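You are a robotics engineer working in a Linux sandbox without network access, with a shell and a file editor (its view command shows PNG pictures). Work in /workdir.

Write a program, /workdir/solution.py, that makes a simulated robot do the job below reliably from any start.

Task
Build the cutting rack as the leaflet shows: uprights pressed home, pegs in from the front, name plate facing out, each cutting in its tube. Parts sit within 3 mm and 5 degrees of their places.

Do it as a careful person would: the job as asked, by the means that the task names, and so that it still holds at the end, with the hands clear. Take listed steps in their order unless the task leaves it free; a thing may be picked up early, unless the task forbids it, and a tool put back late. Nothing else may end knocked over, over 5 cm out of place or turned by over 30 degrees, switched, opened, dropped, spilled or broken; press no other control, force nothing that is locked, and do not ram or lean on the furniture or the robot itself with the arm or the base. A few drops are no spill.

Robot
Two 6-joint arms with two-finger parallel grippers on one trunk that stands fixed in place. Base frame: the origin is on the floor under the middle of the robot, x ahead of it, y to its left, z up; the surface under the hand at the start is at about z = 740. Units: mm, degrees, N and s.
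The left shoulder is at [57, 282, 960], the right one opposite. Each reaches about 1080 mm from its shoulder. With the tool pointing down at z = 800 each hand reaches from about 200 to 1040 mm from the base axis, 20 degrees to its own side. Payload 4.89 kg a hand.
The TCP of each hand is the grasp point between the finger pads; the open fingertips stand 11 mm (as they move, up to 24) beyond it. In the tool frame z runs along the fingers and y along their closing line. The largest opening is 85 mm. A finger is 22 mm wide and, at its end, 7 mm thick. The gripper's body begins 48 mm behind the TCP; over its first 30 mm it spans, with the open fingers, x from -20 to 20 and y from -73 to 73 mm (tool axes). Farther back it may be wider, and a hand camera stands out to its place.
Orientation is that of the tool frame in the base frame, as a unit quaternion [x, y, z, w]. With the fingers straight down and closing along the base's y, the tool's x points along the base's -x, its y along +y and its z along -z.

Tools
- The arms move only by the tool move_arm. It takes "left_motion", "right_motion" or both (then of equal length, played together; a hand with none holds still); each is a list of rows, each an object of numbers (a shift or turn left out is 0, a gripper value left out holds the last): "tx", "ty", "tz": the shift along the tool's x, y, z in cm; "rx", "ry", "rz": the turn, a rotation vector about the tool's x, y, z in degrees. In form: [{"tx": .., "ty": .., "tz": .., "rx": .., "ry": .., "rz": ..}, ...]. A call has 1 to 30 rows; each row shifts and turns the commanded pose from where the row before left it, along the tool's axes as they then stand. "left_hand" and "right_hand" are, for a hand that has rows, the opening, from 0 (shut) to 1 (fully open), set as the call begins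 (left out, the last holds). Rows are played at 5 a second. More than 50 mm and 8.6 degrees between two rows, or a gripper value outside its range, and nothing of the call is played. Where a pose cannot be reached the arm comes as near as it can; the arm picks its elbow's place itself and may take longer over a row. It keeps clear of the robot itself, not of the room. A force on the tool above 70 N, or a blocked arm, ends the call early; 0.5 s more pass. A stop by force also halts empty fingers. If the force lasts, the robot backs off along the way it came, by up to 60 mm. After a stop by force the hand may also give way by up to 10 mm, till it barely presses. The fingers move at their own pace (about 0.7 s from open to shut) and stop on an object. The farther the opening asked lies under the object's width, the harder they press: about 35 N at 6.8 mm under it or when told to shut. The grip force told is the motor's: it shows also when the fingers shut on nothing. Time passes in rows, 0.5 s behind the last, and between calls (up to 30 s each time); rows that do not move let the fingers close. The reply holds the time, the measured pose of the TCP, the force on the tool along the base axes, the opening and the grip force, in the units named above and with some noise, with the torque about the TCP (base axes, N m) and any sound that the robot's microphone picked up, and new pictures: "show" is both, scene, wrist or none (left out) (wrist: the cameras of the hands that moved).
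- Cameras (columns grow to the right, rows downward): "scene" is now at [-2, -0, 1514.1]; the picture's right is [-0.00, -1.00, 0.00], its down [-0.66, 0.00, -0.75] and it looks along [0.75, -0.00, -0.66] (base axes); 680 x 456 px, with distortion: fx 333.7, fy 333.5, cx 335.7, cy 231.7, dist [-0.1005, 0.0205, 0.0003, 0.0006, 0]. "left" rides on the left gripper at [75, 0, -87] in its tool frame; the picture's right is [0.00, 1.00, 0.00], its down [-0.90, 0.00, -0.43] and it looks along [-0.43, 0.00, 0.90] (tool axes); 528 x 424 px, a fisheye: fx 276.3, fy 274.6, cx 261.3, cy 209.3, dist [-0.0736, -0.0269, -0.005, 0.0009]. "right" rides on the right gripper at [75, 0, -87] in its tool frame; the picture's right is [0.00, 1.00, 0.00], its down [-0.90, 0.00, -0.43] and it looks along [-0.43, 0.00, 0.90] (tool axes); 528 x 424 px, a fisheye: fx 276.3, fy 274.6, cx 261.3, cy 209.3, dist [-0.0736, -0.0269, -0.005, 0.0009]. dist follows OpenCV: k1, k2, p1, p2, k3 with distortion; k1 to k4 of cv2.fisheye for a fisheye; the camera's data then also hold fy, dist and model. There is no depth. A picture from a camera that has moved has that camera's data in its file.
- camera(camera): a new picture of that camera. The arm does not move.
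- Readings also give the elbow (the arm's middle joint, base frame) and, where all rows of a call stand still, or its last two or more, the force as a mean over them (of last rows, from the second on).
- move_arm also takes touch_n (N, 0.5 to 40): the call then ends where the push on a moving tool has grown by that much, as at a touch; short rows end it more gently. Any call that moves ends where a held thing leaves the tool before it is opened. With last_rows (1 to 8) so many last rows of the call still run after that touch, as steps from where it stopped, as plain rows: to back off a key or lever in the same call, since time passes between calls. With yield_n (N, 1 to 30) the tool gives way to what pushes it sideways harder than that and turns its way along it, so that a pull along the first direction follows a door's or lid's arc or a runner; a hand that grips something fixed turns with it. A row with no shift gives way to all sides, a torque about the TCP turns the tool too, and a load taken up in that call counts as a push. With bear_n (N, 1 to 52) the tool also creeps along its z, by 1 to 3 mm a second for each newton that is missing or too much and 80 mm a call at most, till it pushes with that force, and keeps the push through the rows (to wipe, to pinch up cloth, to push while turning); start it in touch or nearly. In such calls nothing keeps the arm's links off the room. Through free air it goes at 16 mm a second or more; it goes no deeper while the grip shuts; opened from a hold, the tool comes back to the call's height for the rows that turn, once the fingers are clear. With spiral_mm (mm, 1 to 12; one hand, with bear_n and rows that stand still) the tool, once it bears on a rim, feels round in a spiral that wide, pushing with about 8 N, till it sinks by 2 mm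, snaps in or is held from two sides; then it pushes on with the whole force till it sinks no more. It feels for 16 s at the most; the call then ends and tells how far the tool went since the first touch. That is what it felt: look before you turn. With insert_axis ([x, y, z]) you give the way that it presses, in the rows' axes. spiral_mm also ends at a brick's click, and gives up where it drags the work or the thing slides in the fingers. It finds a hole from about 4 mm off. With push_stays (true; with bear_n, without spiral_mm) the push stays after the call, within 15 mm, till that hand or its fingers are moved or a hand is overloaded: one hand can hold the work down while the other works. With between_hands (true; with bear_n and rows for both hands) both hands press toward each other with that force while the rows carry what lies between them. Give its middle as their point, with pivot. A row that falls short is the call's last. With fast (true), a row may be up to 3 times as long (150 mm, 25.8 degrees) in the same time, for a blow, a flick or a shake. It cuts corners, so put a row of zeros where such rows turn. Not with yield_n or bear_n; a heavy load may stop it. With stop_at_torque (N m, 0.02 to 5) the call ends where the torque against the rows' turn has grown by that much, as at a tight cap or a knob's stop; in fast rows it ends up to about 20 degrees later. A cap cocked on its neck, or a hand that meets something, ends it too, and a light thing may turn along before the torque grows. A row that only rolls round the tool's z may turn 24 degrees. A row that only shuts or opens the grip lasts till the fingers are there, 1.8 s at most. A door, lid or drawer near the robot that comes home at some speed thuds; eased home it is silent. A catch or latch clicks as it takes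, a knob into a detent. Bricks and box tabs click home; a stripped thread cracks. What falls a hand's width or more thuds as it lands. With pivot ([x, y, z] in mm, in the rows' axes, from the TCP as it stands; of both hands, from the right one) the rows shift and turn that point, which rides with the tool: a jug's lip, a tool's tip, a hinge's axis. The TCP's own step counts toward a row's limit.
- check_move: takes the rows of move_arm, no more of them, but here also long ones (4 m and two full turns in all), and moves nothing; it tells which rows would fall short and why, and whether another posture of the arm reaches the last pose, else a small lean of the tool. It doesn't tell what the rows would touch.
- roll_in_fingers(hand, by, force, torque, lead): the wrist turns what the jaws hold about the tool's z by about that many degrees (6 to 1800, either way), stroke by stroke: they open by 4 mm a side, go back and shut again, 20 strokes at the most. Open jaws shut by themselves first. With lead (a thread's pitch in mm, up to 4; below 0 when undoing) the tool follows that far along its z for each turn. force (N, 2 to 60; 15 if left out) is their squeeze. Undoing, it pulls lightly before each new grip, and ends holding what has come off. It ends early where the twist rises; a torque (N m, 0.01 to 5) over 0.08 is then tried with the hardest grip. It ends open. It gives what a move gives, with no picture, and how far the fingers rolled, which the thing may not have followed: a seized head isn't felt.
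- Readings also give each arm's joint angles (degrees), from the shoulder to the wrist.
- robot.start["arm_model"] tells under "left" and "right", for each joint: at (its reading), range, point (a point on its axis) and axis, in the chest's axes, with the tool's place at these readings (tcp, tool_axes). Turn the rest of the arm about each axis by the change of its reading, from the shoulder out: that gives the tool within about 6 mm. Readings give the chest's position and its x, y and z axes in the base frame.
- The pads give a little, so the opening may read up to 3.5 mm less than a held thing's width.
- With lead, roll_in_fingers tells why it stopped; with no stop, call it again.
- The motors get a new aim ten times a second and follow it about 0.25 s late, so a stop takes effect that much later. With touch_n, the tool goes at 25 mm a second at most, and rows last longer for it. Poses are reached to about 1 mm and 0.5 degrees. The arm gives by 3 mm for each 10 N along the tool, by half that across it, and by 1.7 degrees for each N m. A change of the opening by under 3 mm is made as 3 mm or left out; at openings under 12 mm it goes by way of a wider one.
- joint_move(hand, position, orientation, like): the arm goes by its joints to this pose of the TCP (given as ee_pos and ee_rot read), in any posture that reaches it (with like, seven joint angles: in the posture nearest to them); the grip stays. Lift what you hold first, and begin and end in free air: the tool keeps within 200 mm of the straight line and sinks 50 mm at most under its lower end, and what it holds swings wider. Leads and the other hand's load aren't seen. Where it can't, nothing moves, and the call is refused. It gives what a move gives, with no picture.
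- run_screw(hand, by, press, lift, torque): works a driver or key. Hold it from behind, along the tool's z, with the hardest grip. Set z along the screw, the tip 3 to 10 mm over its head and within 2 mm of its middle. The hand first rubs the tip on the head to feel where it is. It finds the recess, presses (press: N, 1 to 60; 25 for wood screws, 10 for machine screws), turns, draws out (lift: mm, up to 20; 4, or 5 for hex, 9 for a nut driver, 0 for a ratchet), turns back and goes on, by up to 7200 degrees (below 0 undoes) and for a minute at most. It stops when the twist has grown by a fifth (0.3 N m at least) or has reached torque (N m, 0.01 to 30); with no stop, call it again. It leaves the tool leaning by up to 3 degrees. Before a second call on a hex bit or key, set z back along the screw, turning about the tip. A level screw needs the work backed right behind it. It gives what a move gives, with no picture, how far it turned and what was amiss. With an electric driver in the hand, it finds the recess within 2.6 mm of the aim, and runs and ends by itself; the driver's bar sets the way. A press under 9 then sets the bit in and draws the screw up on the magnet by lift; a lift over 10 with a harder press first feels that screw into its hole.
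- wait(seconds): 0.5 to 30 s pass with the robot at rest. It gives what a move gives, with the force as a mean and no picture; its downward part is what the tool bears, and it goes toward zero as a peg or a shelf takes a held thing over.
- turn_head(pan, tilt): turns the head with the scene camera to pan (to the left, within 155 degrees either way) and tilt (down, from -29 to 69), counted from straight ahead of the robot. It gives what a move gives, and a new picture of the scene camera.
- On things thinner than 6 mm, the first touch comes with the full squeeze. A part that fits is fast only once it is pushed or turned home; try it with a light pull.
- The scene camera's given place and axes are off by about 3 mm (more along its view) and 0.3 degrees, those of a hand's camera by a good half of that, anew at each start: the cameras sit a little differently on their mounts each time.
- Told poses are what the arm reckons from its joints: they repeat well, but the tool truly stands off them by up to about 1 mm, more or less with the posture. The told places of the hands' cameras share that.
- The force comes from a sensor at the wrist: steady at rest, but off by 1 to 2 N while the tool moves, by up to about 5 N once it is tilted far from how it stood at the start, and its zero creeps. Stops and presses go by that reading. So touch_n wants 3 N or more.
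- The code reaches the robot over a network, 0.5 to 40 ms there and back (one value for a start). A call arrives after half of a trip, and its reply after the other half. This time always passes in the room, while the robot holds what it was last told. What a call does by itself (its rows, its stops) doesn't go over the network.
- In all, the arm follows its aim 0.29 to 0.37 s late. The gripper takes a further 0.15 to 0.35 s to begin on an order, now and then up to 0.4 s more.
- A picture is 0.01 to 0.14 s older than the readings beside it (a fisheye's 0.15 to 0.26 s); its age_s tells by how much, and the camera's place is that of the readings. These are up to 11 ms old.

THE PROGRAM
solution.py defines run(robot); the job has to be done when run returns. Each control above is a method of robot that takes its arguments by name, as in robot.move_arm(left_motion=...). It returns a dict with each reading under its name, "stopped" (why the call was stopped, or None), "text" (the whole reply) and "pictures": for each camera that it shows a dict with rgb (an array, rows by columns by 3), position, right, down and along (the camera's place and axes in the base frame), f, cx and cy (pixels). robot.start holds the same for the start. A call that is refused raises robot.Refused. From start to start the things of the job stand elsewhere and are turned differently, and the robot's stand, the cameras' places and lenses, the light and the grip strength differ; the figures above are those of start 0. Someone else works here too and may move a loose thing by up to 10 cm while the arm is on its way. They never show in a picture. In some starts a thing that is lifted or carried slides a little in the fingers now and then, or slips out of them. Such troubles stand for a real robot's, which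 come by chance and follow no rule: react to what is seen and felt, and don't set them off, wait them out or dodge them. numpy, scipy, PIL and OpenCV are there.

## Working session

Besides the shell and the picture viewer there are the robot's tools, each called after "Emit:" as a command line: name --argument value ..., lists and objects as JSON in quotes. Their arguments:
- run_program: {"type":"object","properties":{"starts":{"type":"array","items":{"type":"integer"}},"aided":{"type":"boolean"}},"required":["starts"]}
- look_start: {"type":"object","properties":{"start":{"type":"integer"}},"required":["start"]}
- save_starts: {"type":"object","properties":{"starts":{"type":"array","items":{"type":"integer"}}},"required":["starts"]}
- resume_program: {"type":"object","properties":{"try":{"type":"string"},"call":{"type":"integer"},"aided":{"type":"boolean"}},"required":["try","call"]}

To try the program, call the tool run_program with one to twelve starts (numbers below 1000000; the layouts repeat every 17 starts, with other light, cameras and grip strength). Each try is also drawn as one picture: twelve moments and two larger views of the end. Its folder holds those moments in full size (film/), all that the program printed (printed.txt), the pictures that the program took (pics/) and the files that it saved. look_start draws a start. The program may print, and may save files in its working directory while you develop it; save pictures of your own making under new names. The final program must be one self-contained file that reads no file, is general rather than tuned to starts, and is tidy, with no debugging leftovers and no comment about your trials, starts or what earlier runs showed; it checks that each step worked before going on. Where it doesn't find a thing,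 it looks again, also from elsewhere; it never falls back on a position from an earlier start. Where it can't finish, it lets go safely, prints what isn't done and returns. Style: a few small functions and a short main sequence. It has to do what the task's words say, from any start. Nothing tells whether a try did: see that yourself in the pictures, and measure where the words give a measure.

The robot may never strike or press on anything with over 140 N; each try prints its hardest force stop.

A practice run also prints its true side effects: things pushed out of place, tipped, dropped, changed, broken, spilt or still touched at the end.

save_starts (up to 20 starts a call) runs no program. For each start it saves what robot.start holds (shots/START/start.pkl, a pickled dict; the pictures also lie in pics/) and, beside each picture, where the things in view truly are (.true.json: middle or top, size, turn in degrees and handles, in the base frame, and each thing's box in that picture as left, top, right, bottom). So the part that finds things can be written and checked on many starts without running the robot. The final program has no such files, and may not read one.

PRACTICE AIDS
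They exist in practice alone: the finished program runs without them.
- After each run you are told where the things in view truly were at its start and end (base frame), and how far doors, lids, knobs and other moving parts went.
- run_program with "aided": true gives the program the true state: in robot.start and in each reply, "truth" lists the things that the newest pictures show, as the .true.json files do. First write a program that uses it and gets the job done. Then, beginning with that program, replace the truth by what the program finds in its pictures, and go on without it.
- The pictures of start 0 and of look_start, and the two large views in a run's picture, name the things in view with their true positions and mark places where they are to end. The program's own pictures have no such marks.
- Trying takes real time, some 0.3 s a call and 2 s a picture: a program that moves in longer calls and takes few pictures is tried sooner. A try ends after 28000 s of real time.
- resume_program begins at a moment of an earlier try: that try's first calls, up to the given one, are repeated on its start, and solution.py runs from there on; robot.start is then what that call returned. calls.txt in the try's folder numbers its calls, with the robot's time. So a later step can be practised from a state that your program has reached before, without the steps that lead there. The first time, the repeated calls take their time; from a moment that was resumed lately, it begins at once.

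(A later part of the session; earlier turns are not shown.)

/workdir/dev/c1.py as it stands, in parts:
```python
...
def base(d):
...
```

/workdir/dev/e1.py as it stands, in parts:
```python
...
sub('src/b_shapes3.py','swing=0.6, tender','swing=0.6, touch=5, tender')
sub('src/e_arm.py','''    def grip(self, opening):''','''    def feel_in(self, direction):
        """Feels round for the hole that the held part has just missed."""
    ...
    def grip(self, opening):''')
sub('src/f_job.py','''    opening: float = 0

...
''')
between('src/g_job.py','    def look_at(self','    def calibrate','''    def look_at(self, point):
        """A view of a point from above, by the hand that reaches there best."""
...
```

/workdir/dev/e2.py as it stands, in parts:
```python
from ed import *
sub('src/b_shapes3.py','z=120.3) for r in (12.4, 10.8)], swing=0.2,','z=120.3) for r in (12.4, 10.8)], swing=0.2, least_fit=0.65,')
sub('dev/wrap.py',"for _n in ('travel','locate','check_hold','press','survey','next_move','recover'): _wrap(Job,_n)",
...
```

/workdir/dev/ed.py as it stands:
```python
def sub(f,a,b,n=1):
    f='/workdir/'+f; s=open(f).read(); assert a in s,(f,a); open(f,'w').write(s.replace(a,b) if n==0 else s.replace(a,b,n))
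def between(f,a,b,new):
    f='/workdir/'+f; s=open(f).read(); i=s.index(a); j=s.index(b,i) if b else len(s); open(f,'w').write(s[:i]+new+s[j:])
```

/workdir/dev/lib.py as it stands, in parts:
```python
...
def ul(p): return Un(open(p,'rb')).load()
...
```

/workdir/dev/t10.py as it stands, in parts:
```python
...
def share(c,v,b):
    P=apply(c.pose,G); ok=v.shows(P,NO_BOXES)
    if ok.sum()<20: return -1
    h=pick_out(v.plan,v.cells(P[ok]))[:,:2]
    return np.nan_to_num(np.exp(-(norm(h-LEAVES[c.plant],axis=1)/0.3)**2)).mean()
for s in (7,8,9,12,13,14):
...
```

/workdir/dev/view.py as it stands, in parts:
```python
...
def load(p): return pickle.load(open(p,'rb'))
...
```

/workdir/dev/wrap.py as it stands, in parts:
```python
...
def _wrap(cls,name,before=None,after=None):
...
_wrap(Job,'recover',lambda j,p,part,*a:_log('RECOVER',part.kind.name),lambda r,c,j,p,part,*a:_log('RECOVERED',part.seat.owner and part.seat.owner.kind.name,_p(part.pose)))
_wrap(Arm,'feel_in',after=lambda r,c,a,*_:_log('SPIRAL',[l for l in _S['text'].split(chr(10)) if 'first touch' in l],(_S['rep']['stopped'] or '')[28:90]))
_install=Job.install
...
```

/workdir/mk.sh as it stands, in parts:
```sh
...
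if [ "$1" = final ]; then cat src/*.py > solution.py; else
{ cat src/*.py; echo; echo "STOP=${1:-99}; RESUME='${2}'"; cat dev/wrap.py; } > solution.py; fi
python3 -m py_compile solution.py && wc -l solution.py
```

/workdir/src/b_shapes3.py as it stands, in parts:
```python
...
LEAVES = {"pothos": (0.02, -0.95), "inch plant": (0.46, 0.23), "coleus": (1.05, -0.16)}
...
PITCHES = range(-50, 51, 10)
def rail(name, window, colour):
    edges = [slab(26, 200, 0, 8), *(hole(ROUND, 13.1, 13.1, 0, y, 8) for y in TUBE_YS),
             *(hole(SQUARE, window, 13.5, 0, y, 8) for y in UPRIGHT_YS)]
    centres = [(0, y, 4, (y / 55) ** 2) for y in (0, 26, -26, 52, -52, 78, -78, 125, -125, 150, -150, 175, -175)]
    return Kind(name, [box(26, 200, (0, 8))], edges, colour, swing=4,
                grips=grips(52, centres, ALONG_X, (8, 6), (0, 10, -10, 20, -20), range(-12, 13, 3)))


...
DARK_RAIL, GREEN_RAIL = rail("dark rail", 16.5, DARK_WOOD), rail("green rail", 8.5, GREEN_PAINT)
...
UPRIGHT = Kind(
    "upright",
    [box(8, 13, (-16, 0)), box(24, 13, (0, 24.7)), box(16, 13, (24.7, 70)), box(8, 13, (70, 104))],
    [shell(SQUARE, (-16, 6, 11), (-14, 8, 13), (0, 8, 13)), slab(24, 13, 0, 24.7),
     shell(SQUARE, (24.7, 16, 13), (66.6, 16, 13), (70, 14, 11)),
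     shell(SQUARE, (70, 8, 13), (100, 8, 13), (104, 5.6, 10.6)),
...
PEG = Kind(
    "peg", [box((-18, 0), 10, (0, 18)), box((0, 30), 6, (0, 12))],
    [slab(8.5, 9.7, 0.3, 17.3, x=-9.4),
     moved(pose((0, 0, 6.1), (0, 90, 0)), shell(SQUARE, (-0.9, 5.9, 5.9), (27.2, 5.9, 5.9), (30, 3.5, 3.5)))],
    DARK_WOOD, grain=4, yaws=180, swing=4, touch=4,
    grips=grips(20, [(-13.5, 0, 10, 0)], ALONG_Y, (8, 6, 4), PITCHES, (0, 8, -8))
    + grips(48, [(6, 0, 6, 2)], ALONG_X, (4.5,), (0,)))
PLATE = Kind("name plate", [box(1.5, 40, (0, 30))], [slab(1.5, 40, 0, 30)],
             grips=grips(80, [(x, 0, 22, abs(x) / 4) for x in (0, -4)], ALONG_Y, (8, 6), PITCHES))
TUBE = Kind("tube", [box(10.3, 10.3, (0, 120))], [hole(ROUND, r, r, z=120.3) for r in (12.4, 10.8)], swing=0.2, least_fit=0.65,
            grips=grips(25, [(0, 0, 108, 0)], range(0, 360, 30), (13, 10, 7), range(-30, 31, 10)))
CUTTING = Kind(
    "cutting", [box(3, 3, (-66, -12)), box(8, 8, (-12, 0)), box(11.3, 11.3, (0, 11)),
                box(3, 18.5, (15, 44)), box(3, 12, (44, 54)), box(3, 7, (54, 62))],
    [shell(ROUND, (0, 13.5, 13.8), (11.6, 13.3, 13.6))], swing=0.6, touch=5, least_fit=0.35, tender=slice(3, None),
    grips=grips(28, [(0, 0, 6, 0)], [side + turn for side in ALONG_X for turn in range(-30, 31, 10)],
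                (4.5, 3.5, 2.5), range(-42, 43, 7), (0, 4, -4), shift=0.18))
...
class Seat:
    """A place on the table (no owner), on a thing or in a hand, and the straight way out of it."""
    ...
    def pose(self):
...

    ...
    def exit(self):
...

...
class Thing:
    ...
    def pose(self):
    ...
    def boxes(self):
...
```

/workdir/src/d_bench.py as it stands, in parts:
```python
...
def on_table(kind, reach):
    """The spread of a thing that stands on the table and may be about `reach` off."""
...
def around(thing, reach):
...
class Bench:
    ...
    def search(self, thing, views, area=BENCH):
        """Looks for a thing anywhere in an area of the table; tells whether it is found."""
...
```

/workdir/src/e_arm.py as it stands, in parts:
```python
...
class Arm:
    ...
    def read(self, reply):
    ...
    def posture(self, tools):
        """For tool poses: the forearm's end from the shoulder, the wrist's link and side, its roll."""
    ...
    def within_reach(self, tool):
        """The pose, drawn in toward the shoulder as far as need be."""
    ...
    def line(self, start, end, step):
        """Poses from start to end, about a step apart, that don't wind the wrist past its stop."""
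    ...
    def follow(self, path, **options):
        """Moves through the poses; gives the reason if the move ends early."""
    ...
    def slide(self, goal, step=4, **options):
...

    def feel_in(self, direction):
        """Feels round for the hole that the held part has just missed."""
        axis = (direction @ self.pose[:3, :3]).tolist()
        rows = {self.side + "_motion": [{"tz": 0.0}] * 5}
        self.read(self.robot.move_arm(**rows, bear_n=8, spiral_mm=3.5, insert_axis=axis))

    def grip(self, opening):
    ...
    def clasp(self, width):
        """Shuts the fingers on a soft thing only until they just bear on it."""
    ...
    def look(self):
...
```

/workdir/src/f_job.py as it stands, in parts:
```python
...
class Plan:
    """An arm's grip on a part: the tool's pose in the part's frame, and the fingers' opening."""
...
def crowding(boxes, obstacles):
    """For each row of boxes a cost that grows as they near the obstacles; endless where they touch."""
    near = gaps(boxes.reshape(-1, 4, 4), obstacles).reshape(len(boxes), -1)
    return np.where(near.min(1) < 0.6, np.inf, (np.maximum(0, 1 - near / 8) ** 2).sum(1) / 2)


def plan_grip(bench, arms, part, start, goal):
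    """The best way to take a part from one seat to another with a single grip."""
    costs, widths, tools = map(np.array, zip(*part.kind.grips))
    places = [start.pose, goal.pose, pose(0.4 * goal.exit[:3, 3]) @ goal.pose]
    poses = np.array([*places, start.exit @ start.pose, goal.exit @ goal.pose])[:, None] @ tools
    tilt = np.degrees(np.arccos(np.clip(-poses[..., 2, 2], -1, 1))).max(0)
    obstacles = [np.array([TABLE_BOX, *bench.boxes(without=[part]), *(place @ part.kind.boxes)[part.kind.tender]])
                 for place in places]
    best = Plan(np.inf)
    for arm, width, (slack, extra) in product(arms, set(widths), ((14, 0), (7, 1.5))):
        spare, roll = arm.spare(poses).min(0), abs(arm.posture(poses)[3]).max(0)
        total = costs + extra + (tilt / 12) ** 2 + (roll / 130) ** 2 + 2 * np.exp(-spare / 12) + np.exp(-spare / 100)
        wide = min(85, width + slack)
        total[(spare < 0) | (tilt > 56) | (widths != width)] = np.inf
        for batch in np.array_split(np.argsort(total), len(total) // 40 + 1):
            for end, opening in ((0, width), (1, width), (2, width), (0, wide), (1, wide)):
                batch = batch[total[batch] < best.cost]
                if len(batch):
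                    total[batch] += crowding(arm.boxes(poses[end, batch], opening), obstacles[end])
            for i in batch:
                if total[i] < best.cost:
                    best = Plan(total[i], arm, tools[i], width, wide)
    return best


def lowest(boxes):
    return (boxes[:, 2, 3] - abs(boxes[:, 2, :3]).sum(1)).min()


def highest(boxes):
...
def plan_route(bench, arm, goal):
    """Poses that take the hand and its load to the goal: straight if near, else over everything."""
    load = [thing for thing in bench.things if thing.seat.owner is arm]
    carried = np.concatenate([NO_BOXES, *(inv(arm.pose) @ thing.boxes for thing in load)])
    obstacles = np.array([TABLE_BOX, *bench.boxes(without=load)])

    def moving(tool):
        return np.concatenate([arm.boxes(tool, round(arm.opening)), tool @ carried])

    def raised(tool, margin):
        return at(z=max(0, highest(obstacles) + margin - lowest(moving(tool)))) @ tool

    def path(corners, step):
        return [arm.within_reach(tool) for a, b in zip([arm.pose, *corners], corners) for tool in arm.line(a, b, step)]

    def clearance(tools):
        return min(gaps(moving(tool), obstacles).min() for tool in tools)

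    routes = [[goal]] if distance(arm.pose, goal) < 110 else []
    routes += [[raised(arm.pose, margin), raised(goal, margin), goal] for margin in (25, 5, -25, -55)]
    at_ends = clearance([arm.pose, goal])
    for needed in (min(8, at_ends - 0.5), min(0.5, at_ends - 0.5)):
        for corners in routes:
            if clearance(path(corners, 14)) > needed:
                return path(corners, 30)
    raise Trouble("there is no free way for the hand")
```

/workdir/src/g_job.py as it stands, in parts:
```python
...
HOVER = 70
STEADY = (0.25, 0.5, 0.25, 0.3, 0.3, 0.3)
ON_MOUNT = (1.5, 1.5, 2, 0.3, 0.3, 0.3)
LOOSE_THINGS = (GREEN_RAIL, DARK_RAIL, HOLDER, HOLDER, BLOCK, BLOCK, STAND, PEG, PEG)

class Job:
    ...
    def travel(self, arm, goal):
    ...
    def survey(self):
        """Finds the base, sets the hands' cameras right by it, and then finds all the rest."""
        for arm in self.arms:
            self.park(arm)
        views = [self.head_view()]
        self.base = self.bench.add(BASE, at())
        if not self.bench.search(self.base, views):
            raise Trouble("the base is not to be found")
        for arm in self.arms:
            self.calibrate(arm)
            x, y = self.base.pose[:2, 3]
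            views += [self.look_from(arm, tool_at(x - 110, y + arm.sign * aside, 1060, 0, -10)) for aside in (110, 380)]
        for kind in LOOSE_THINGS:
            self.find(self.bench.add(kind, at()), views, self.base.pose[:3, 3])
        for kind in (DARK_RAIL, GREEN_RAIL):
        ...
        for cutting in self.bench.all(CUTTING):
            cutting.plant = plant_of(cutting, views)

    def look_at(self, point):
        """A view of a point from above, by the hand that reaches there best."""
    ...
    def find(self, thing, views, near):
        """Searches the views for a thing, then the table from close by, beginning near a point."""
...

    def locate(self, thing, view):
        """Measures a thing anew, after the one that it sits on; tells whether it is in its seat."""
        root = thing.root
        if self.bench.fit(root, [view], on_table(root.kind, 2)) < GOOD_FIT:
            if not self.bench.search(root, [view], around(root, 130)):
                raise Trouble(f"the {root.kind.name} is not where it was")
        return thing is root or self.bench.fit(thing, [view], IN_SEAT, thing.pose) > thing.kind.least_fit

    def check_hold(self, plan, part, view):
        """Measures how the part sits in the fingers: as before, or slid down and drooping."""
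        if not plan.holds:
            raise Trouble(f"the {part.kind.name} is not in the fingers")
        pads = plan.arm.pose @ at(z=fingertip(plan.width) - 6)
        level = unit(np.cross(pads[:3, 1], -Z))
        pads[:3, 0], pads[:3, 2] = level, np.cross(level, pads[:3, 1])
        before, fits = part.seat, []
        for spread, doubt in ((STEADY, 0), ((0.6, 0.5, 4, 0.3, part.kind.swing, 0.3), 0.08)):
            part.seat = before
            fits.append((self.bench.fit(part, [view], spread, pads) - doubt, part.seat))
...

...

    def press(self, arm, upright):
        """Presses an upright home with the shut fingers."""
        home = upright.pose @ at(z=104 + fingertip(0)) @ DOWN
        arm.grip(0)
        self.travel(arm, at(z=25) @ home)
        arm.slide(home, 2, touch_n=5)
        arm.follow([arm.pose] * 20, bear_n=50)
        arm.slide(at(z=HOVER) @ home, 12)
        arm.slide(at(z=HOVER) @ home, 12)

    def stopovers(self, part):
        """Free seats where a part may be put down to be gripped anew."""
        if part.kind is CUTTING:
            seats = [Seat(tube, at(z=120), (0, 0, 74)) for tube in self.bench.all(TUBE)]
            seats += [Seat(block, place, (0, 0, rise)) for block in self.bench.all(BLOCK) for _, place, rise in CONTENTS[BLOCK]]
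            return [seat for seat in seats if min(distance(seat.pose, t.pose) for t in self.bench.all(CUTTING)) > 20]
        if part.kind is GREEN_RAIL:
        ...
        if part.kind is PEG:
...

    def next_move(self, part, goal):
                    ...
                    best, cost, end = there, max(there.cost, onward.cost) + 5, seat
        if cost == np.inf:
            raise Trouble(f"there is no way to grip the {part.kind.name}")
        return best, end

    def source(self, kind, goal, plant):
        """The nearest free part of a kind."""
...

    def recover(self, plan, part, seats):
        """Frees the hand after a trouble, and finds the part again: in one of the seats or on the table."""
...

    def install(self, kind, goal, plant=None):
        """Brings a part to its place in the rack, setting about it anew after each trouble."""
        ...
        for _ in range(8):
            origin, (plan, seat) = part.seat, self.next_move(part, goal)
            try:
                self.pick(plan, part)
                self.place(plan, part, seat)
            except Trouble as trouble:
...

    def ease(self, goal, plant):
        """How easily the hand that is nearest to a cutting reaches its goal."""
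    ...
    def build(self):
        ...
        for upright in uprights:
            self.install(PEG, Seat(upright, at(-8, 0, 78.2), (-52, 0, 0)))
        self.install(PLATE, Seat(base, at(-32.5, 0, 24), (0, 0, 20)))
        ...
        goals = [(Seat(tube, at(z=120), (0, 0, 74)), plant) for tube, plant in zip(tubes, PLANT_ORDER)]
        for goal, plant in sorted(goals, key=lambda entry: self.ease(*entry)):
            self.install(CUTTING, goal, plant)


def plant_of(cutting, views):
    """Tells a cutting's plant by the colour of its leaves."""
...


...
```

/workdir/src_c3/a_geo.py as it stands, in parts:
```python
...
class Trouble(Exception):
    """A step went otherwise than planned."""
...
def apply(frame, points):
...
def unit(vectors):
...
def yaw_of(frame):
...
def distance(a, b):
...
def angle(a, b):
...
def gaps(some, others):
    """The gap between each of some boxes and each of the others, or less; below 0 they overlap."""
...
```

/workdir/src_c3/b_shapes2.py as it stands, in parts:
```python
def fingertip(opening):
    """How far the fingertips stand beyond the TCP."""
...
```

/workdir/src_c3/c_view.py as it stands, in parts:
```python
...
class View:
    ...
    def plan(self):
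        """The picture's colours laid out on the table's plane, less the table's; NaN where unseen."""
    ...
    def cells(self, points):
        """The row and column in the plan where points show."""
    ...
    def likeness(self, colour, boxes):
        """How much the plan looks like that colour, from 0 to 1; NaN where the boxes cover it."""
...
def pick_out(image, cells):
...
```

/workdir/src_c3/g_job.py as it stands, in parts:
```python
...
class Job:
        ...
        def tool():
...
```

View /workdir/tmp/a.png

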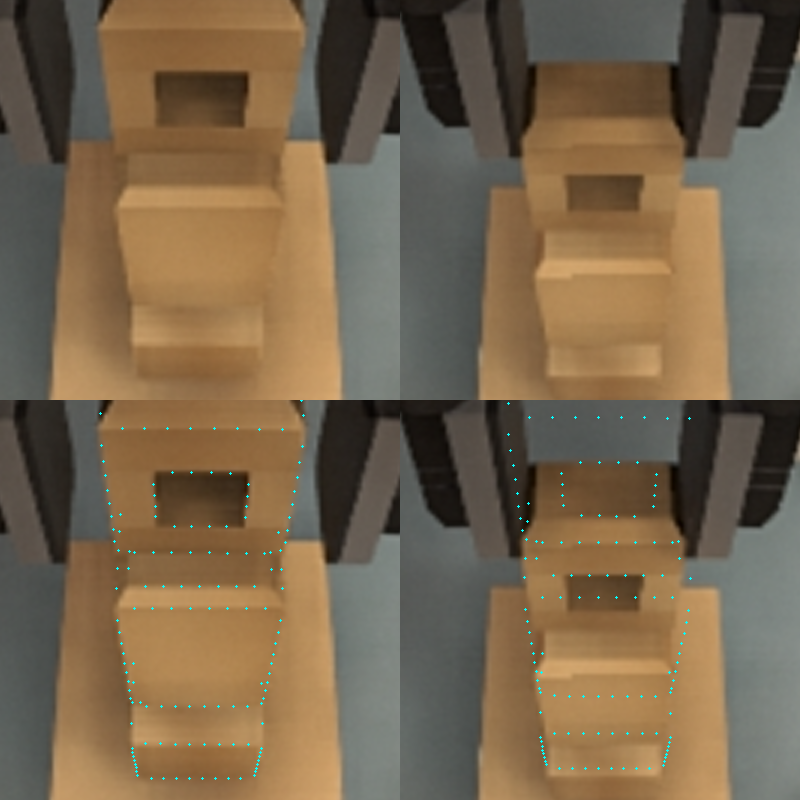

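```bash
cd /workdir/dev && export OMP_NUM_THREADS=1 OPENBLAS_NUM_THREADS=1 && python3 - <<'E'
s=open('t10.py').read()
s=s.replace("""    h=pick_out(v.plan,v.cells(P[ok]))[:,:2]
    return np.nan_to_num(np.exp(-(norm(h-LEAVES[c.plant],axis=1)/0.3)**2)).mean()""","""    im=v.likeness((*LEAVES[c.plant],-0.4),NO_BOXES)
    return (pick_out(maximum_filter(im>0.5,3),v.cells(P[ok]))).mean()""")
open('t10.py','w').write(s)
E
python3 t10.py 2>&1 | tail -16
```

```text
('absent', 'coleus') 19 [-1.  0.  0.  0.  0.] 0.0 [0. 0. 0.]
('absent', 'inch plant') 33 [-1.  0.  0.  0.  0.] 0.0 [0. 0. 0.]
('absent', 'pothos') 24 [0. 0. 0. 0. 0.] 0.0 [0.05 0.07 0.12]
('base', 'coleus') 14 [0.02 0.15 0.15 0.2  0.27] 0.36 [0.65 0.67 0.8 ]
('base', 'inch plant') 12 [0.03 0.1  0.15 0.25 0.25] 0.42 [0.74 0.76 0.78]
('base', 'pothos') 14 [0.   0.15 0.32 0.36 0.42] 0.62 [0.9  0.9  0.93]
('cutting HELD', 'coleus') 36 [0. 0. 0. 0. 0.] 0.0 [0.14 0.21 0.3 ]
('cutting HELD', 'inch plant') 33 [0.   0.   0.   0.   0.02] 0.13 [0.41 0.41 0.48]
('cutting HELD', 'pothos') 36 [0.   0.01 0.01 0.01 0.01] 0.29 [0.52 0.53 0.9 ]
('cutting block', 'coleus') 22 [0. 0. 0. 0. 0.] 0.06 [0.65 0.71 0.74]
('cutting block', 'inch plant') 22 [0.   0.   0.04 0.04 0.08] 0.33 [0.57 0.57 0.64]
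('cutting block', 'pothos') 22 [0.05 0.07 0.22 0.41 0.43] 0.66 [0.93 0.96 0.98]
('other', 'coleus') 11 [0. 0. 0. 0. 0.] 0.0 [0.   0.   0.06]
('other', 'inch plant') 10 [0. 0. 0. 0. 0.] 0.0 [0. 0. 0.]
('other', 'pothos') 11 [0. 0. 0. 0. 0.] 0.0 [0.   0.   0.07]
```

```bash
cd /workdir/dev && cat t2.py && cat > e3.py <<'E'
from ed import *
sub('src/b_shapes3.py',"(8, 6, 4), PITCHES, (0, 8, -8))","(8, 6, 4), PITCHES)")
sub('src/b_shapes3.py',"swing=4, touch=4,","swing=4,")
sub('src/b_shapes3.py',"abs(x) / 4) for x in (0, -4)]","abs(x) / 4) for x in (0, -4, -7)]")
sub('src/b_shapes3.py',"least_fit=0.35","least_fit=0.25")
sub('src/b_shapes3.py',"least_fit=0.65","least_fit=0.6")
sub('src/e_arm.py','''    def feel_in(self, direction):
        """Feels round for the hole that the held part has just missed."""
        axis = (direction @ self.pose[:3, :3]).tolist()
        rows = {self.side + "_motion": [{"tz": 0.0}] * 5}
        self.read(self.robot.move_arm(**rows, bear_n=8, spiral_mm=3.5, insert_axis=axis))
''','''    def shift(self, by, step=4, **options):
        return self.slide(pose(by) @ self.pose, step, **options)

    def feel_in(self):
        """Feels round for the hole that the held part has just missed."""
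        self.follow([self.pose] * 5, bear_n=8, spiral_mm=3.5, insert_axis=(-self.pose[2, :3]).tolist())
''')
between('src/f_job.py','def plan_grip','def lowest','''def plan_grip(bench, arms, part, start, goal):
    """The best way to take a part from one seat to another with a single grip."""
    costs, widths, tools = map(np.array, zip(*part.kind.grips))
    poses = np.array([start.pose, goal.pose, start.exit @ start.pose, goal.exit @ goal.pose])[:, None] @ tools
    tilt = np.degrees(np.arccos(np.clip(-poses[..., 2, 2], -1, 1))).max(0)
    others = [TABLE_BOX, *bench.boxes(without=[part])]
    stations = []   # the part's pose, the hand's rise over it, whether the hand is open
    for seat in (start, goal):
        stations += [(seat.pose, 0, False), *((seat.pose, rise, True) for rise in (0, 25, 50))]
    stations += [(pose(share * goal.exit[:3, 3]) @ goal.pose, 0, False) for share in (0.4, 1)]
    best = Plan(np.inf)
    for arm, width, (slack, extra) in product(arms, set(widths), ((14, 0), (7, 1.5))):
        spare, roll = arm.spare(poses).min(0), abs(arm.posture(poses)[3]).max(0)
        total = costs + extra + (tilt / 12) ** 2 + (roll / 130) ** 2 + 2 * np.exp(-spare / 12) + np.exp(-spare / 100)
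        total[(spare < 0) | (tilt > 56) | (widths != width)] = np.inf
        wide = min(85, width + slack)
        for batch in np.array_split(np.argsort(total), len(total) // 40 + 1):
            for place, rise, is_open in stations:
                batch = batch[total[batch] < best.cost]
                if len(batch):
                    hand = arm.boxes(at(z=rise) @ place @ tools[batch], wide if is_open else width)
                    total[batch] += crowding(hand, np.array([*others, *(place @ part.kind.boxes)[part.kind.tender]]))
            for i in batch:
                if total[i] < best.cost:
                    best = Plan(total[i], arm, tools[i], width, wide)
    return best


''')
sub('src/f_job.py',".sum(1) / 2)",".sum(1) / 3)")
sub('src/f_job.py','''                return path(corners, 30)
''','''                tools = [arm.pose, *path(corners, 30)]
                return [tool for leg in zip(tools, tools[1:]) for tool in arm.line(*leg, 8 if clearance(leg) < 12 else 40)]
''')
between('src/g_job.py','    def locate(self','    def check_hold','''    def locate(self, thing, view):
        """Measures a thing anew, after the one that it stands on; tells whether that one is found."""
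        root = thing.root
        found = (self.bench.fit(root, [view], on_table(root.kind, 2)) > GOOD_FIT
                 or self.bench.search(root, [view], around(root, 130)))
        return found

    def shows(self, part, view):
        """Measures a part anew; tells whether the view shows it in its seat."""
        if not self.locate(part, view):
            return False
        return part.seat.owner is None or self.bench.fit(part, [view], IN_SEAT, part.pose) > part.kind.least_fit

    def confirms(self, part, view):
        """Tells whether a part is in its seat beyond doubt: of a cutting the leaves must show too."""
        return self.shows(part, view) and (not part.plant or leafiness(part, part.plant, [view]) > 0.15)

''')
between('src/g_job.py','        before, fits = part.seat','    def press','''        before = part.seat
        support, steady = self.bench.fit(part, [view], STEADY, pads), part.seat
        part.seat = before
        slid = max(self.bench.fit(part, [view], (0.5, 0.5, 4, 0.3, part.kind.swing, 0.3), pads) for _ in range(2))
        if slid < support + 0.08:
            part.seat = steady
        if max(support, slid) < part.kind.least_fit:
            raise Trouble(f"the {part.kind.name} has moved in the fingers")

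    def measure(self, plan, part, seat):
        """Measures the held part and its seat in one picture; tells whether the seat is found."""
        view = plan.arm.look()
        self.check_hold(plan, part, view)
        if seat.owner is None:
            return True
        found = self.locate(seat.owner, view)
        if found and seat.owner.seat.owner:
            self.bench.fit(seat.owner, [view], IN_SEAT, seat.owner.pose)
        return found

    # ------------------------------------------------------------ moving parts

    def pick(self, plan, part):
        arm, planned = plan.arm, part.pose

        def aim(height):
            if not self.shows(part, arm.look()) or distance(planned, part.pose) > 6 or angle(planned, part.pose) > 6:
                raise Trouble(f"the {part.kind.name} is not where it was")
            arm.slide(at(z=height) @ part.pose @ plan.tool)

        self.travel(arm, at(z=HOVER) @ part.pose @ plan.tool)
        arm.grip(plan.opening)
        aim(HOVER)
        if arm.slide(part.pose @ plan.tool, touch_n=6):
            raise Trouble(f"the fingers met something by the {part.kind.name}")
        aim(0)
        if part.kind is CUTTING:
            arm.clasp(plan.width)
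        else:
            arm.grip(plan.width - 8)
        held = inv(arm.pose) @ part.pose
        held[1, 3] = inv(plan.tool)[1, 3]
        way, part.seat = part.seat.exit, Seat(arm, held)
        arm.slide(way @ arm.pose, touch_n=25)
        self.check_hold(plan, part, arm.look())

    def place(self, plan, part, seat):
        arm, in_rack = plan.arm, seat.owner is not None and seat.owner.root is self.base
        stand_off = pose(STAND_OFF.get(part.kind, (0, 0, 0))) if in_rack else at()
        insert = self.push_in if in_rack and part.kind is PEG else self.lower_in
        for _ in range(3):
            self.travel(arm, stand_off @ entrance(part, seat))
            if not self.measure(plan, part, seat):
                raise Trouble(f"the {seat.owner.root.kind.name} is not where it was")
            if insert(plan, part, seat):
                break
            arm.shift((entrance(part, seat) - arm.pose)[:3, 3] * abs(unit(seat.exit[:3, 3])), touch_n=25)
        else:
            raise Trouble(f"the {part.kind.name} does not go in")
        part.seat = seat
        self.release(plan)
        if in_rack and part.kind is UPRIGHT:
            self.press(arm, part)
        if not (self.confirms(part, arm.look()) or self.confirms(part, self.look_at(part.pose[:3, 3]))):
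            raise Trouble(f"the {part.kind.name} is not seen in its place")

    def lower_in(self, plan, part, seat):
        """Lowers a part into its seat, and feels round where it catches; tells whether it is in."""
        arm, left = plan.arm, np.inf
        slack = 12 if part.kind is UPRIGHT and seat.owner is self.base else 2
        arm.slide(entrance(part, seat), touch_n=12)
        for _ in range(6):
            arm.shift(to_go(part, seat) - Z, 2.5, touch_n=part.kind.touch)
            self.measure(plan, part, seat)
            before, left = left, -to_go(part, seat)[2]
            if left < slack:
                return norm(to_go(part, seat)[:2]) < 4
            if left > before - 1:
                if part.kind is CUTTING:
                    break
                arm.feel_in()
        return False

    def push_in(self, plan, peg, seat):
        """Lays a peg's tip on the rail and slides it into its hole; tells whether it is in."""
        arm = plan.arm
        arm.slide(at(z=3) @ entrance(peg, seat), 2, touch_n=4)
        arm.shift(-6 * Z, 0.6, touch_n=3)
        height = arm.pose[2, 3]
        for depth in (-23, 1, 1, 1):
            x, y, _ = (seat.pose @ at(depth) - peg.pose)[:3, 3]
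            arm.shift((x, y, height - arm.pose[2, 3]), 1.5, touch_n=4)
            self.measure(plan, peg, seat)
            left = to_go(peg, seat) @ seat.pose[:3, 0]
            if not 1.5 < left < 27.5:
                break
        return left < 2

    def release(self, plan):
        plan.arm.grip(plan.opening)
        plan.arm.slide(plan.arm.within_reach(at(z=HOVER) @ plan.arm.pose), 8)

''')
between('src/g_job.py','    def press','    def stopovers','''    def press(self, arm, upright):
        """Presses an upright home with the shut fingers."""
        home = upright.pose @ at(z=104 + fingertip(0)) @ DOWN
        arm.grip(0)
        for _ in range(3):
            self.travel(arm, at(z=25) @ home)
            arm.slide(home, 2, touch_n=5)
            arm.follow([arm.pose] * 20, bear_n=50)
            proud = arm.pose[2, 3] - home[2, 3]
            for _ in range(2):  # the first move only takes the push off
                arm.slide(at(z=HOVER) @ home, 12)
            if proud < 2:
                return
        raise Trouble("the upright does not snap home")

''')
between('src/g_job.py','    def recover','    def install','''    def put_back(self, plan, part, seat):
        """Returns a held part to a seat; failing that, lowers it until it stands on something."""
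        try:
            self.place(plan, part, seat)
        except Trouble:
            if part.seat.owner is plan.arm and plan.holds:
                plan.arm.shift((TABLE - lowest(part.boxes) - 5) * Z, touch_n=4)

    def recover(self, plan, part, seats):
        """Frees the hand after a trouble, and finds the part again: in one of the seats or on the table."""
        if part.seat.owner is plan.arm and plan.holds:
            self.put_back(plan, part, seats[0])
        last_seen = part.pose[:3, 3]
        if part.seat.owner is plan.arm:
            part.seat = seats[0]
        self.release(plan)
        for seat in sorted(seats, key=lambda seat: norm(seat.pose[:3, 3] - last_seen)):
            if seat.owner:
                view = self.look_at(seat.pose[:3, 3])
                if not self.locate(seat.owner, view):
                    self.find(seat.owner.root, [view], seat.pose[:3, 3])
                    view = self.look_at(seat.pose[:3, 3])
                part.seat = seat
                if self.confirms(part, view):
                    return
        part.seat = Seat(None, at())
        if not part.kind.colour:
            raise Trouble(f"the {part.kind.name} is lost")
        self.find(part, [self.look_at(last_seen)], last_seen)

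''')
sub('src/g_job.py','cutting.plant = plant_of(cutting, views)','cutting.plant = max(LEAVES, key=lambda plant: leafiness(cutting, plant, views))')
sub('src/g_job.py','(-52, 0, 0)','(-38, 0, 0)')
sub('src/g_job.py','LOOSE_THINGS =','STAND_OFF = {DARK_RAIL: (-75, 0, 0), GREEN_RAIL: (-75, 0, 0), PLATE: (-25, 0, 0), PEG: (0, 0, 12)}\nLOOSE_THINGS =')
between('src/g_job.py','def plant_of','def run','''def leafiness(cutting, plant, views):
    """How much of the place of a cutting's leaves has that plant's colour, from 0 to 1."""
    leaves = apply(cutting.pose, np.array(list(product((-2, 0, 2), range(-9, 10, 3), range(20, 52, 4)))))
    hues = np.concatenate([pick_out(view.plan, view.cells(leaves))[:, :2] for view in views])
    return np.nan_to_num(np.exp(-(norm(hues - LEAVES[plant], axis=1) / 0.3) ** 2)).mean()


def entrance(part, seat):
    """The pose of the hand that holds a part just outside its seat."""
    return seat.exit @ seat.pose @ inv(part.seat.place)


def to_go(part, seat):
    return (seat.pose - part.pose)[:3, 3]


''')
sub('dev/wrap.py',"_wrap(Arm,'feel_in',after=lambda r,c,a,*_:","_wrap(Arm,'feel_in',after=lambda r,c,a:")
E
python3 e3.py; cd ..; ./mk.sh; ls tmp/lay*
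```

```text
from lib import *
import time
class R: start=load('/workdir/shots/0/start.pkl')
K={k.name:k for k in list(globals().values()) if isinstance(k,Kind)}
def txt(p,part):
    T=part.pose@p.tool; return f'{p.arm.side[0]} c{p.cost:.1f} o{p.opening:.0f} z{np.round(T[:2,2],2).tolist()} y{yaw_of(T@DOWN):.0f}'
only=os.environ.get('ONLY','')
for s in map(int,sys.argv[1:]):
    j=Job(R); t0=time.time()
    for n,T in load(f'/workdir/tmp/lay{s}.pkl'): j.bench.add(K[n],T)
    j.base=j.bench.all(BASE)[0]
    for k in (DARK_RAIL,GREEN_RAIL): j.bench.add(REST,j.bench.all(k)[0].pose@at(z=-12))
    for c,p in zip(sorted(j.bench.all(CUTTING),key=lambda t:(t.pose[1,3]<j.base.pose[1,3],t.pose[0,3])),['coleus','inch plant','inch plant','pothos','coleus','pothos']): c.plant=p
    def pick(p,part):
        if only in part.kind.name: print('  ',part.plant or part.kind.name,part.pose[:2,3].round(),txt(p,part),end=' ')
    def place(p,part,seat):
        part.seat=seat
        if only in part.kind.name: print('->',(inv(j.base.pose)@seat.pose)[:2,3].round(),round(time.time()-t0))
    j.pick,j.place=pick,place; print('start',s,j.base.pose[:2,3])
    try: j.build()
    except Trouble as e: print('   !!',e)
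1210 solution.py
tmp/lay0.pkl
tmp/lay1.pkl
tmp/lay2.pkl
tmp/lay3.pkl
tmp/lay4.pkl
tmp/lay5.pkl
tmp/lay6.pkl
tmp/lay7.pkl
tmp/lay8.pkl
```

```bash
cd /workdir/dev && export OMP_NUM_THREADS=1 OPENBLAS_NUM_THREADS=1 && grep -h "bear_n=50" ../runs/021*/log.txt | awk '{print $6,$7,$8,$9}' | head -4; cat > mklay.py <<'E'
from lib import *
import re
for d in glob.glob(f'/workdir/runs/{sys.argv[1]}*'):
    s=int(d.split('start')[-1])%17
    if os.path.exists(f'/workdir/tmp/lay{s}.pkl'): continue
    j,_=ul(d+'/ck0.pkl'); pickle.dump([(t.kind.name,t.pose) for t in j.bench.things if t.seat.owner is None and t.kind is not REST],open(f'/workdir/tmp/lay{s}.pkl','wb'))
E
python3 mklay.py 021; cat > t2.py <<'E'
from lib import *
import time
class R: start=load('/workdir/shots/0/start.pkl')
K={k.name:k for k in list(globals().values()) if isinstance(k,Kind)}
only=os.environ.get('ONLY','')
for s in map(int,sys.argv[1:]):
    j=Job(R); t0=time.time(); out=[]
    for n,T in load(f'/workdir/tmp/lay{s}.pkl'): j.bench.add(K[n],T)
    j.base=j.bench.all(BASE)[0]
    for k in (DARK_RAIL,GREEN_RAIL): j.bench.add(REST,j.bench.all(k)[0].pose@at(z=-12))
    for c,p in zip(sorted(j.bench.all(CUTTING),key=lambda t:(t.pose[1,3]<j.base.pose[1,3],t.pose[0,3])),['coleus','inch plant','inch plant','pothos','coleus','pothos']): c.plant=p
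    def pick(p,part):
        out.append(f'{part.kind.name[0]}{p.arm.side[0].upper()}{p.cost:.0f}')
        if only and only in part.kind.name: T=part.pose@p.tool; out.append(f'[o{p.opening:.0f} {p.tool[:3,3].round(1)} z{T[:2,2].round(2)}]')
    def place(p,part,seat): part.seat=seat
    j.pick,j.place=pick,place
    try: j.build()
    except Trouble as e: out.append(f'!! {e}')
    print(s,' '.join(out),f'{time.time()-t0:.0f}s',flush=True)
E
(ONLY=name python3 t2.py 0 1 2 3 4 5 6 7 > ../tmp/o1 & python3 t2.py 8 9 10 11 12 13 14 > ../tmp/o2; wait; cat ../tmp/o1 ../tmp/o2)
```

```text
[ 0.2 -0.3 -1.5]
[ 0.2 -0.2 -1.2]
[-0.1 0.1 -1.1] 0.7deg
[ 0. 0. -1.6]
0 uL1 uR1 dL1 gL13 pL3 pL5 nR4 [o85 [-7.9  0.  26.9] z[ 0.17 -0.02]] tL2 tL2 tL3 tR4 tR3 tR3 cR4 cL4 cR7 cR5 cL7 cL7 cL14 cL4 4s
1 uL0 uR0 dL1 gR12 pL4 pL2 pL7 nR4 [o85 [-7.9  0.  26.9] z[ 0.17 -0.  ]] tL2 tL2 tL2 tR3 tR2 tR2 cR10 cR6 cR4 cL4 cL4 cL3 2s
2 uL1 uR1 dL2 gR17 pL2 pL2 pR3 nR4 [o85 [-7.9  0.  26.9] z[0.17 0.02]] tL2 tL3 tL3 tR4 tR3 tR3 cL10 cR10 cL7 cR6 cR6 cL9 2s
3 uL0 uR0 dR1 gR4 pL3 pL2 pL4 nR3 [o85 [-7.9  0.  26.9] z[ 0.17 -0.02]] tL2 tL2 tL2 tR2 tR2 tR2 cR5 cL5 cL4 cR3 cR2 cL2 2s
4 uL0 uR0 dL1 gL1 !! there is no way to grip the peg 1s
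5 uL0 uR0 dL1 gL1 pL5 pL2 nL4 [o85 [-7.9  0.  26.9] z[ 0.17 -0.04]] tL2 tL2 tL2 tL2 tL2 tL2 cL8 cR5 cL3 cL3 cR7 cL2 1s
6 uL2 uR1 dL2 gL10 pL3 pL5 nR4 [o85 [-7.9  0.  26.9] z[ 0.17 -0.02]] tL3 tL3 tL3 tR7 tL4 tR4 cR5 cL7 cR11 cR9 cL9 cL9 cL6 3s
7 uL0 uR1 dL1 gL2 pL2 pL4 nL4 [o85 [-7.9  0.  26.9] z[ 0.17 -0.04]] tL2 tL2 tL2 tL3 tL2 tL2 cL7 cR7 cR5 cL3 cL3 cL2 1s
8 uL1 uR1 dR2 gR16 pL3 pL2 pR2 nR4 tL4 tL3 tL4 tR3 tR3 tR3 cL6 cR5 cR10 cL9 cR6 cR8 cR4 cL4 5s
9 uL0 uR0 dL1 gR7 pL2 pL4 nR3 tL2 tL2 tL2 tR3 tR2 tR2 cR8 cL5 cL4 cR12 cL2 cR4 cL2 3s
10 uL1 uR2 dR2 gR16 pL4 pL5 pL6 nR4 tL3 tL3 tL3 tR3 tR3 tR2 cR11 cL10 cR6 cR4 !! there is no way to grip the cutting 3s
11 uL1 uR1 dR1 gR19 pL2 pL4 pR2 nR3 tL3 tL3 tR4 tR3 tR2 tR2 cL5 cR4 cL10 cR7 cR4 cL4 cR4 4s
12 uL1 uR1 dL1 gL8 pL2 pL4 nR3 tL2 tL2 tL2 tR3 tR2 tR2 cR9 cL6 cL5 cR4 cR5 cL2 1s
13 uL1 uR1 dL2 gL13 pL2 pL7 nR4 tL2 tL3 tL3 tR3 tR3 tR2 cR9 cL8 cL6 cR12 cL4 cR5 cL5 3s
14 uL0 uR2 dL1 gL1 pL2 pL2 nR3 tL2 tL2 tL2 tR2 tR2 tR2 cR7 cR3 cL3 cL3 cR3 cL2 2s
```

```bash
cd /workdir/dev && export OMP_NUM_THREADS=1 OPENBLAS_NUM_THREADS=1 && cat > t11.py <<'E'
from lib import *
class R: start=load('/workdir/shots/0/start.pkl')
K={k.name:k for k in list(globals().values()) if isinstance(k,Kind)}
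j=Job(R)
for n,T in load(f'/workdir/tmp/lay4.pkl'): j.bench.add(K[n],T)
j.base=j.bench.all(BASE)[0]
for u in j.bench.all(UPRIGHT): u.seat=Seat(j.base,at(5,175,24))
for peg in j.bench.all(PEG):
    print(peg.pose[:2,3],yaw_of(peg.pose))
    own=[(t.kind.name,i) for t in j.bench.things if t is not peg for i in range(len(t.kind.boxes))]; B=j.bench.boxes(without=[peg]); res=[]
    for c,w,tool in PEG.grips:
        T=peg.pose@tool; G=gaps(j.arms[0].boxes(T,w+7),B); k=np.unravel_index(G.argmin(),G.shape)
        res.append((round(G.min(),1),w,T[:3,2].round(2).tolist(),round(yaw_of(T@DOWN)),int(k[0]),own[k[1]],round(float(j.arms[0].spare(T)))))
    for r in sorted(res)[::-1][:4]: print('  ',r)
E
python3 t11.py; grep "PICK peg" ../runs/018_start4/log.txt | cut -c1-130
```

```text
[0. 0.] 0.0
   (np.float64(3.5), 48, [0.0, 0.0, -1.0], 90, 0, ('peg', 0), -100)
   (np.float64(3.5), 48, [0.0, -0.0, -1.0], -90, 6, ('peg', 0), 50)
   (np.float64(3.5), 20, [0.77, -0.0, -0.64], 180, 0, ('peg', 0), -35)
   (np.float64(3.5), 20, [0.77, -0.0, -0.64], 180, 0, ('peg', 0), -36)
[0. 0.] 0.0
   (np.float64(3.5), 48, [0.0, 0.0, -1.0], 90, 0, ('peg', 0), -100)
   (np.float64(3.5), 48, [0.0, -0.0, -1.0], -90, 6, ('peg', 0), 50)
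   (np.float64(3.5), 20, [0.77, -0.0, -0.64], 180, 0, ('peg', 0), -35)
   (np.float64(3.5), 20, [0.77, -0.0, -0.64], 180, 0, ('peg', 0), -36)
[152|264] PICK peg  [614.  441.8 740. ] left cost 2.4 w 20 o 34 at [-13.5   0.   28.3] z [0.0, -0.0, -1.0] yaw -0 spare 381
[174|298] PICK peg  [603.5 499.  740. ] left cost 3.3 w 20 o 34 at [-13.5   0.   28.3] z [0.0, 0.0, -1.0] yaw 55 spare 382
```

```bash
cd /workdir/dev && export OMP_NUM_THREADS=1 OPENBLAS_NUM_THREADS=1 && rm ../tmp/lay[1-8].pkl && python3 mklay.py 018 && python3 mklay.py 021 && python3 t2.py 4 && cat > t11.py <<'E'
from lib import *
j,_=ul('/workdir/runs/021_start10/ck0.pkl')
for c in j.bench.all(CUTTING): print(c.plant,c.pose[:2,3],yaw_of(c.pose).round())
c=max(j.bench.all(CUTTING),key=lambda c:c.pose[0,3]*(c.pose[1,3]>0)); arm=j.arms[0]
for t in j.bench.all(TUBE)+j.bench.all(UPRIGHT): t.seat=Seat(None,at(0,0,0))
for c2 in j.bench.all(CUTTING):
    if c2 is not c and c2.pose[1,3]>0 and c2.plant!=c.plant: c2.seat=Seat(None,at())
for neighbour in (1,0):
  own=[(t.kind.name,i) for t in j.bench.things if t is not c for i in range(len(t.kind.boxes))]+[('own',i) for i in range(3)]; B=np.concatenate([j.bench.boxes(without=[c]),c.boxes[3:]]); res=[]
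  for cost,w,tool in CUTTING.grips:
    T=c.pose@tool; sp=min(arm.spare(T),arm.spare(at(z=74)@T))
    if sp<0: continue
    g=[]
    for rise,o in ((0,28),(0,35),(25,35),(50,35)):
        G=gaps(arm.boxes(at(z=rise)@T,o),B); k=np.unravel_index(G.argmin(),G.shape); g.append((round(float(G.min()),1),int(k[0]),own[k[1]]))
    res.append((min(x[0] for x in g),T[:3,2].round(2).tolist(),round(yaw_of(T@DOWN)),round(float(sp)),g))
  for r in sorted(res)[::-1][:3]: print('  ',r)
  print(len(res))
  for c2 in j.bench.all(CUTTING):
    if c2 is not c: c2.seat=Seat(None,at())
E
python3 t11.py
```

```text
4 uL0 uR0 dL1 gL1 pL2 pL3 nR3 tL2 tL2 tL3 tL2 tL2 tL3 cL9 cR4 cL3 cL3 cR5 cL2 2s
coleus [913.57 359.52] 11.0
inch plant [972.49 370.85] 11.0
inch plant [1031.41  382.19] 11.0
pothos [ 820.78 -410.61] 13.0
coleus [ 879.35 -397.59] 13.0
pothos [ 937.92 -384.57] 13.0
   (-0.6, [0.3, -0.6, -0.74], 124, 4, [(0.4, 6, ('cutting block', 0)), (-0.6, 4, ('cutting', 3)), (3.7, 3, ('cutting', 4)), (10.3, 2, ('cutting', 5))])
   (-0.6, [0.3, -0.6, -0.74], -56, 4, [(0.4, 0, ('cutting block', 0)), (-0.6, 10, ('cutting', 3)), (3.7, 9, ('cutting', 4)), (10.3, 8, ('cutting', 5))])
   (-0.9, [0.29, -0.61, -0.74], 107, 3, [(0.4, 0, ('cutting block', 0)), (-0.9, 4, ('cutting', 4)), (3.8, 3, ('cutting', 4)), (10.3, 8, ('own', 2))])
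96
   (1.8, [0.44, -0.51, -0.74], 131, 40, [(1.8, 0, ('cutting block', 0)), (2.3, 0, ('cutting block', 0)), (5.7, 0, ('own', 0)), (9.8, 6, ('own', 1))])
   (1.8, [0.44, -0.51, -0.74], -49, 40, [(1.8, 0, ('cutting block', 0)), (2.3, 0, ('cutting block', 0)), (5.7, 6, ('own', 0)), (9.8, 0, ('own', 1))])
   (1.8, [0.34, -0.57, -0.74], 121, 17, [(1.8, 0, ('cutting block', 0)), (2.3, 0, ('cutting block', 0)), (8.4, 6, ('own', 0)), (10.6, 1, ('own', 1))])
96
```

```bash
cd /workdir/dev && export OMP_NUM_THREADS=1 OPENBLAS_NUM_THREADS=1 && cat > t11.py <<'E'
from lib import *
j,_=ul('/workdir/runs/021_start10/ck0.pkl')
def pick(p,part):
    if part.plant: T=part.pose@p.tool; print(part.plant,part.pose[:2,3].round(),p.arm.side,round(p.cost,1),T[:2,2].round(2),end=' -> ')
def place(p,part,seat):
    part.seat=seat
    if part.plant: print(seat.pose[:2,3].round())
j.pick,j.place=pick,place
nm=j.next_move
def next_move(part,goal):
    try: return nm(part,goal)
    except Trouble:
        print('FAIL',part.plant,part.pose[:2,3],goal.pose[:2,3])
        print('start only',plan_grip(j.bench,j.arms,part,part.seat,part.seat).cost,'goal only',plan_grip(j.bench,j.arms,part,goal,goal).cost)
        for s in j.stopovers(part): print(s.pose[:3,3].round(),[round(plan_grip(j.bench,j.arms,part,*leg).cost,1) for leg in ((part.seat,s),(s,goal))])
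        raise SystemExit
j.next_move=next_move
j.build()
E
python3 t11.py
```

```text
pothos [ 821. -411.] right 10.8 [0.06 0.47] -> [878. 132.]
inch plant [972. 371.] left 9.9 [ 0.13 -0.33] -> [847. -73.]
coleus [ 879. -398.] right 6.1 [-0.01  0.24] -> [863.  30.]
pothos [ 938. -385.] right 4.0 [-0.01  0.12] -> [855. -22.]
FAIL inch plant [1031.41  382.19] [870.4   81.01]
start only 13.320765299945997 goal only 3.2795942895980548
[ 840. -125.  867.] [inf, np.float64(7.3)]
[870.  81. 867.] [inf, np.float64(3.3)]
[972. 371. 815.] [inf, np.float64(7.8)]
[ 821. -411.  815.] [inf, np.float64(8.8)]
[ 879. -398.  815.] [inf, np.float64(8.7)]
[ 938. -385.  815.] [inf, np.float64(8.7)]
```

```bash
cd /workdir/dev && export OMP_NUM_THREADS=1 OPENBLAS_NUM_THREADS=1 && cat > e4.py <<'E'
from ed import *
sub('src/g_job.py','''        if cost == np.inf:
            raise Trouble(f"there is no way to grip the {part.kind.name}")
        return best, end''','''        return best, end''')
sub('src/g_job.py','''            origin, (plan, seat) = part.seat, self.next_move(part, goal)
''','''            origin, (plan, seat) = part.seat, self.next_move(part, goal)
            if plan.arm is None:
                raise Trouble(f"there is no way to grip the {kind.name}")
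''')
sub('src/g_job.py','''        for goal, plant in sorted(goals, key=lambda entry: self.ease(*entry)):
            self.install(CUTTING, goal, plant)
''','''        goals.sort(key=lambda entry: self.ease(*entry))
        while goals:
            possible = (i for i, (goal, plant) in enumerate(goals) if self.next_move(self.source(CUTTING, goal, plant), goal)[0].arm)
            self.install(CUTTING, *goals.pop(next(possible, 0)))
''')
E
python3 e4.py; python3 - <<'E'
from lib import *
rows=[]
for s in range(15):
    L=load(f'/workdir/tmp/lay{s}.pkl'); B=[T for n,T in L if n=='base'][0]; r=[B[0,3],B[1,3],yaw_of(B)]
    for n in ('green rail','dark rail','tube holder','cutting block','plate stand'):
        for T in sorted([T for m,T in L if m==n],key=lambda T:-T[1,3]): r+=[T[0,3]-B[0,3],T[1,3]-B[1,3],yaw_of(T)]
    rows.append(r)
R=np.array(rows); np.set_printoptions(precision=0)
for i,n in enumerate('base green dark hL hR bL bR stand'.split()): print(n,R[:,3*i:3*i+3].min(0),R[:,3*i:3*i+3].max(0),'corr with base x,y',[np.corrcoef(R[:,k],R[:,3*i+k])[0,1].round(1).item() for k in (0,1)])
E
cat > t12.py <<'E'
# planner on mixed layouts
from lib import *
import time
class R: start=load('/workdir/shots/0/start.pkl')
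K={k.name:k for k in list(globals().values()) if isinstance(k,Kind)}
LS=[load(f) for f in sorted(glob.glob('/workdir/tmp/lay*.pkl'))]
def make(seed):
    g=np.random.default_rng(seed); j=Job(R); c=at(g.uniform(730,880),g.uniform(-80,170))
    def rel(L): B=[T for n,T in L if n=='base'][0]; return [(n,at(-B[0,3],-B[1,3])@T) for n,T in L]
    for i in range(len(LS[0])):
        for _ in range(200):
            L=sorted(rel(LS[g.integers(len(LS))]),key=lambda e:(e[0]=='peg',e[0],e[1][1,3])); n,T=L[i]; T=c@at(*g.normal(size=2)*4)@T
            if n=='peg': T=T@at(yaw=g.uniform(-180,180)*(g.random()<.5))
            t=Thing(K[n],Seat(None,T))
            if not j.bench.things or gaps(t.boxes,j.bench.boxes()).min()>9.5: break
        j.bench.add(K[n],T)
    j.base=j.bench.all(BASE)[0]
    for k in (DARK_RAIL,GREEN_RAIL): j.bench.add(REST,j.bench.all(k)[0].pose@at(z=-12))
    for c,p in zip(sorted(j.bench.all(CUTTING),key=lambda t:(t.pose[1,3]<j.base.pose[1,3],t.pose[0,3])),['coleus','inch plant','inch plant','pothos','coleus','pothos']): c.plant=p
    return j
if __name__=='__main__':
  for s in range(int(sys.argv[1]),int(sys.argv[2])):
    j=make(s); out=[]
    def pick(p,part): out.append((round(p.cost),part.kind.name[0])); 
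    def place(p,part,seat): part.seat=seat
    j.pick,j.place=pick,place
    try: j.build(); print(s,'ok',len(out),max(out),flush=True) if os.environ.get('V') else 0
    except Trouble as e:
        k=K[str(e).split('the ')[-1].split(' could')[0]]; print(s,j.base.pose[:2,3].round(),e,[t.pose[:2,3].round().tolist() for t in j.bench.all(k) if t not in j.done],flush=True)
E
(python3 t12.py 0 40 > ../tmp/o1 & python3 t12.py 40 80 > ../tmp/o2; wait; cat ../tmp/o1 ../tmp/o2); python3 t2.py 10
```

```text
base [732. -63.  -8.] [875. 162.   7.] corr with base x,y [1.0, 1.0]
green [103. -46. -10.] [167.  22.   9.] corr with base x,y [-0.0, -0.0]
dark [-152.  -14.   -9.] [-100.   16.    3.] corr with base x,y [-0.6, -0.7]
hL [-57. 253.  -7.] [ 61. 280.   4.] corr with base x,y [-0.1, 0.0]
hR [ -59. -287.   -8.] [ 121. -251.    4.] corr with base x,y [-0.3, -0.3]
bL [-11. 353. -28.] [118. 428.  35.] corr with base x,y [0.5, -0.1]
bR [ -23. -419.  -21.] [ 120. -352.   32.] corr with base x,y [-0.4, 0.0]
stand [-174. -443.  -14.] [ -25. -342.   25.] corr with base x,y [-0.4, 0.4]
4 [874.  41.] there is no way to grip the green rail [[1008.0, 32.0]]
10 [874. -29.] there is no way to grip the peg [[775.0, 343.0], [692.0, 378.0]]
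13 [860. 139.] there is no way to grip the green rail [[1023.0, 86.0]]
14 [843.   9.] there is no way to grip the peg [[691.0, 329.0], [809.0, 410.0]]
46 [869. -65.] there is no way to grip the peg [[818.0, 403.0]]
47 [834. 103.] there is no way to grip the green rail [[1003.0, 82.0]]
50 [843. 135.] there is no way to grip the peg [[686.0, 438.0], [736.0, 554.0]]
51 [876.  -5.] there is no way to grip the green rail [[1021.0, -15.0]]
64 [874.  56.] there is no way to grip the green rail [[999.0, 42.0]]
65 [748.  55.] there is no way to grip the peg [[667.0, 382.0], [607.0, 426.0]]
66 [864.  88.] there is no way to grip the green rail [[996.0, 93.0]]
79 [866. -57.] there is no way to grip the peg [[816.0, 395.0]]
10 uL1 uR2 dR2 gR16 pL4 pL5 pL6 nR4 tL3 tL3 tL3 tR3 tR3 tR2 cR11 cL10 cR6 cR4 cL4 cR7 cL13 cL6 7s
```

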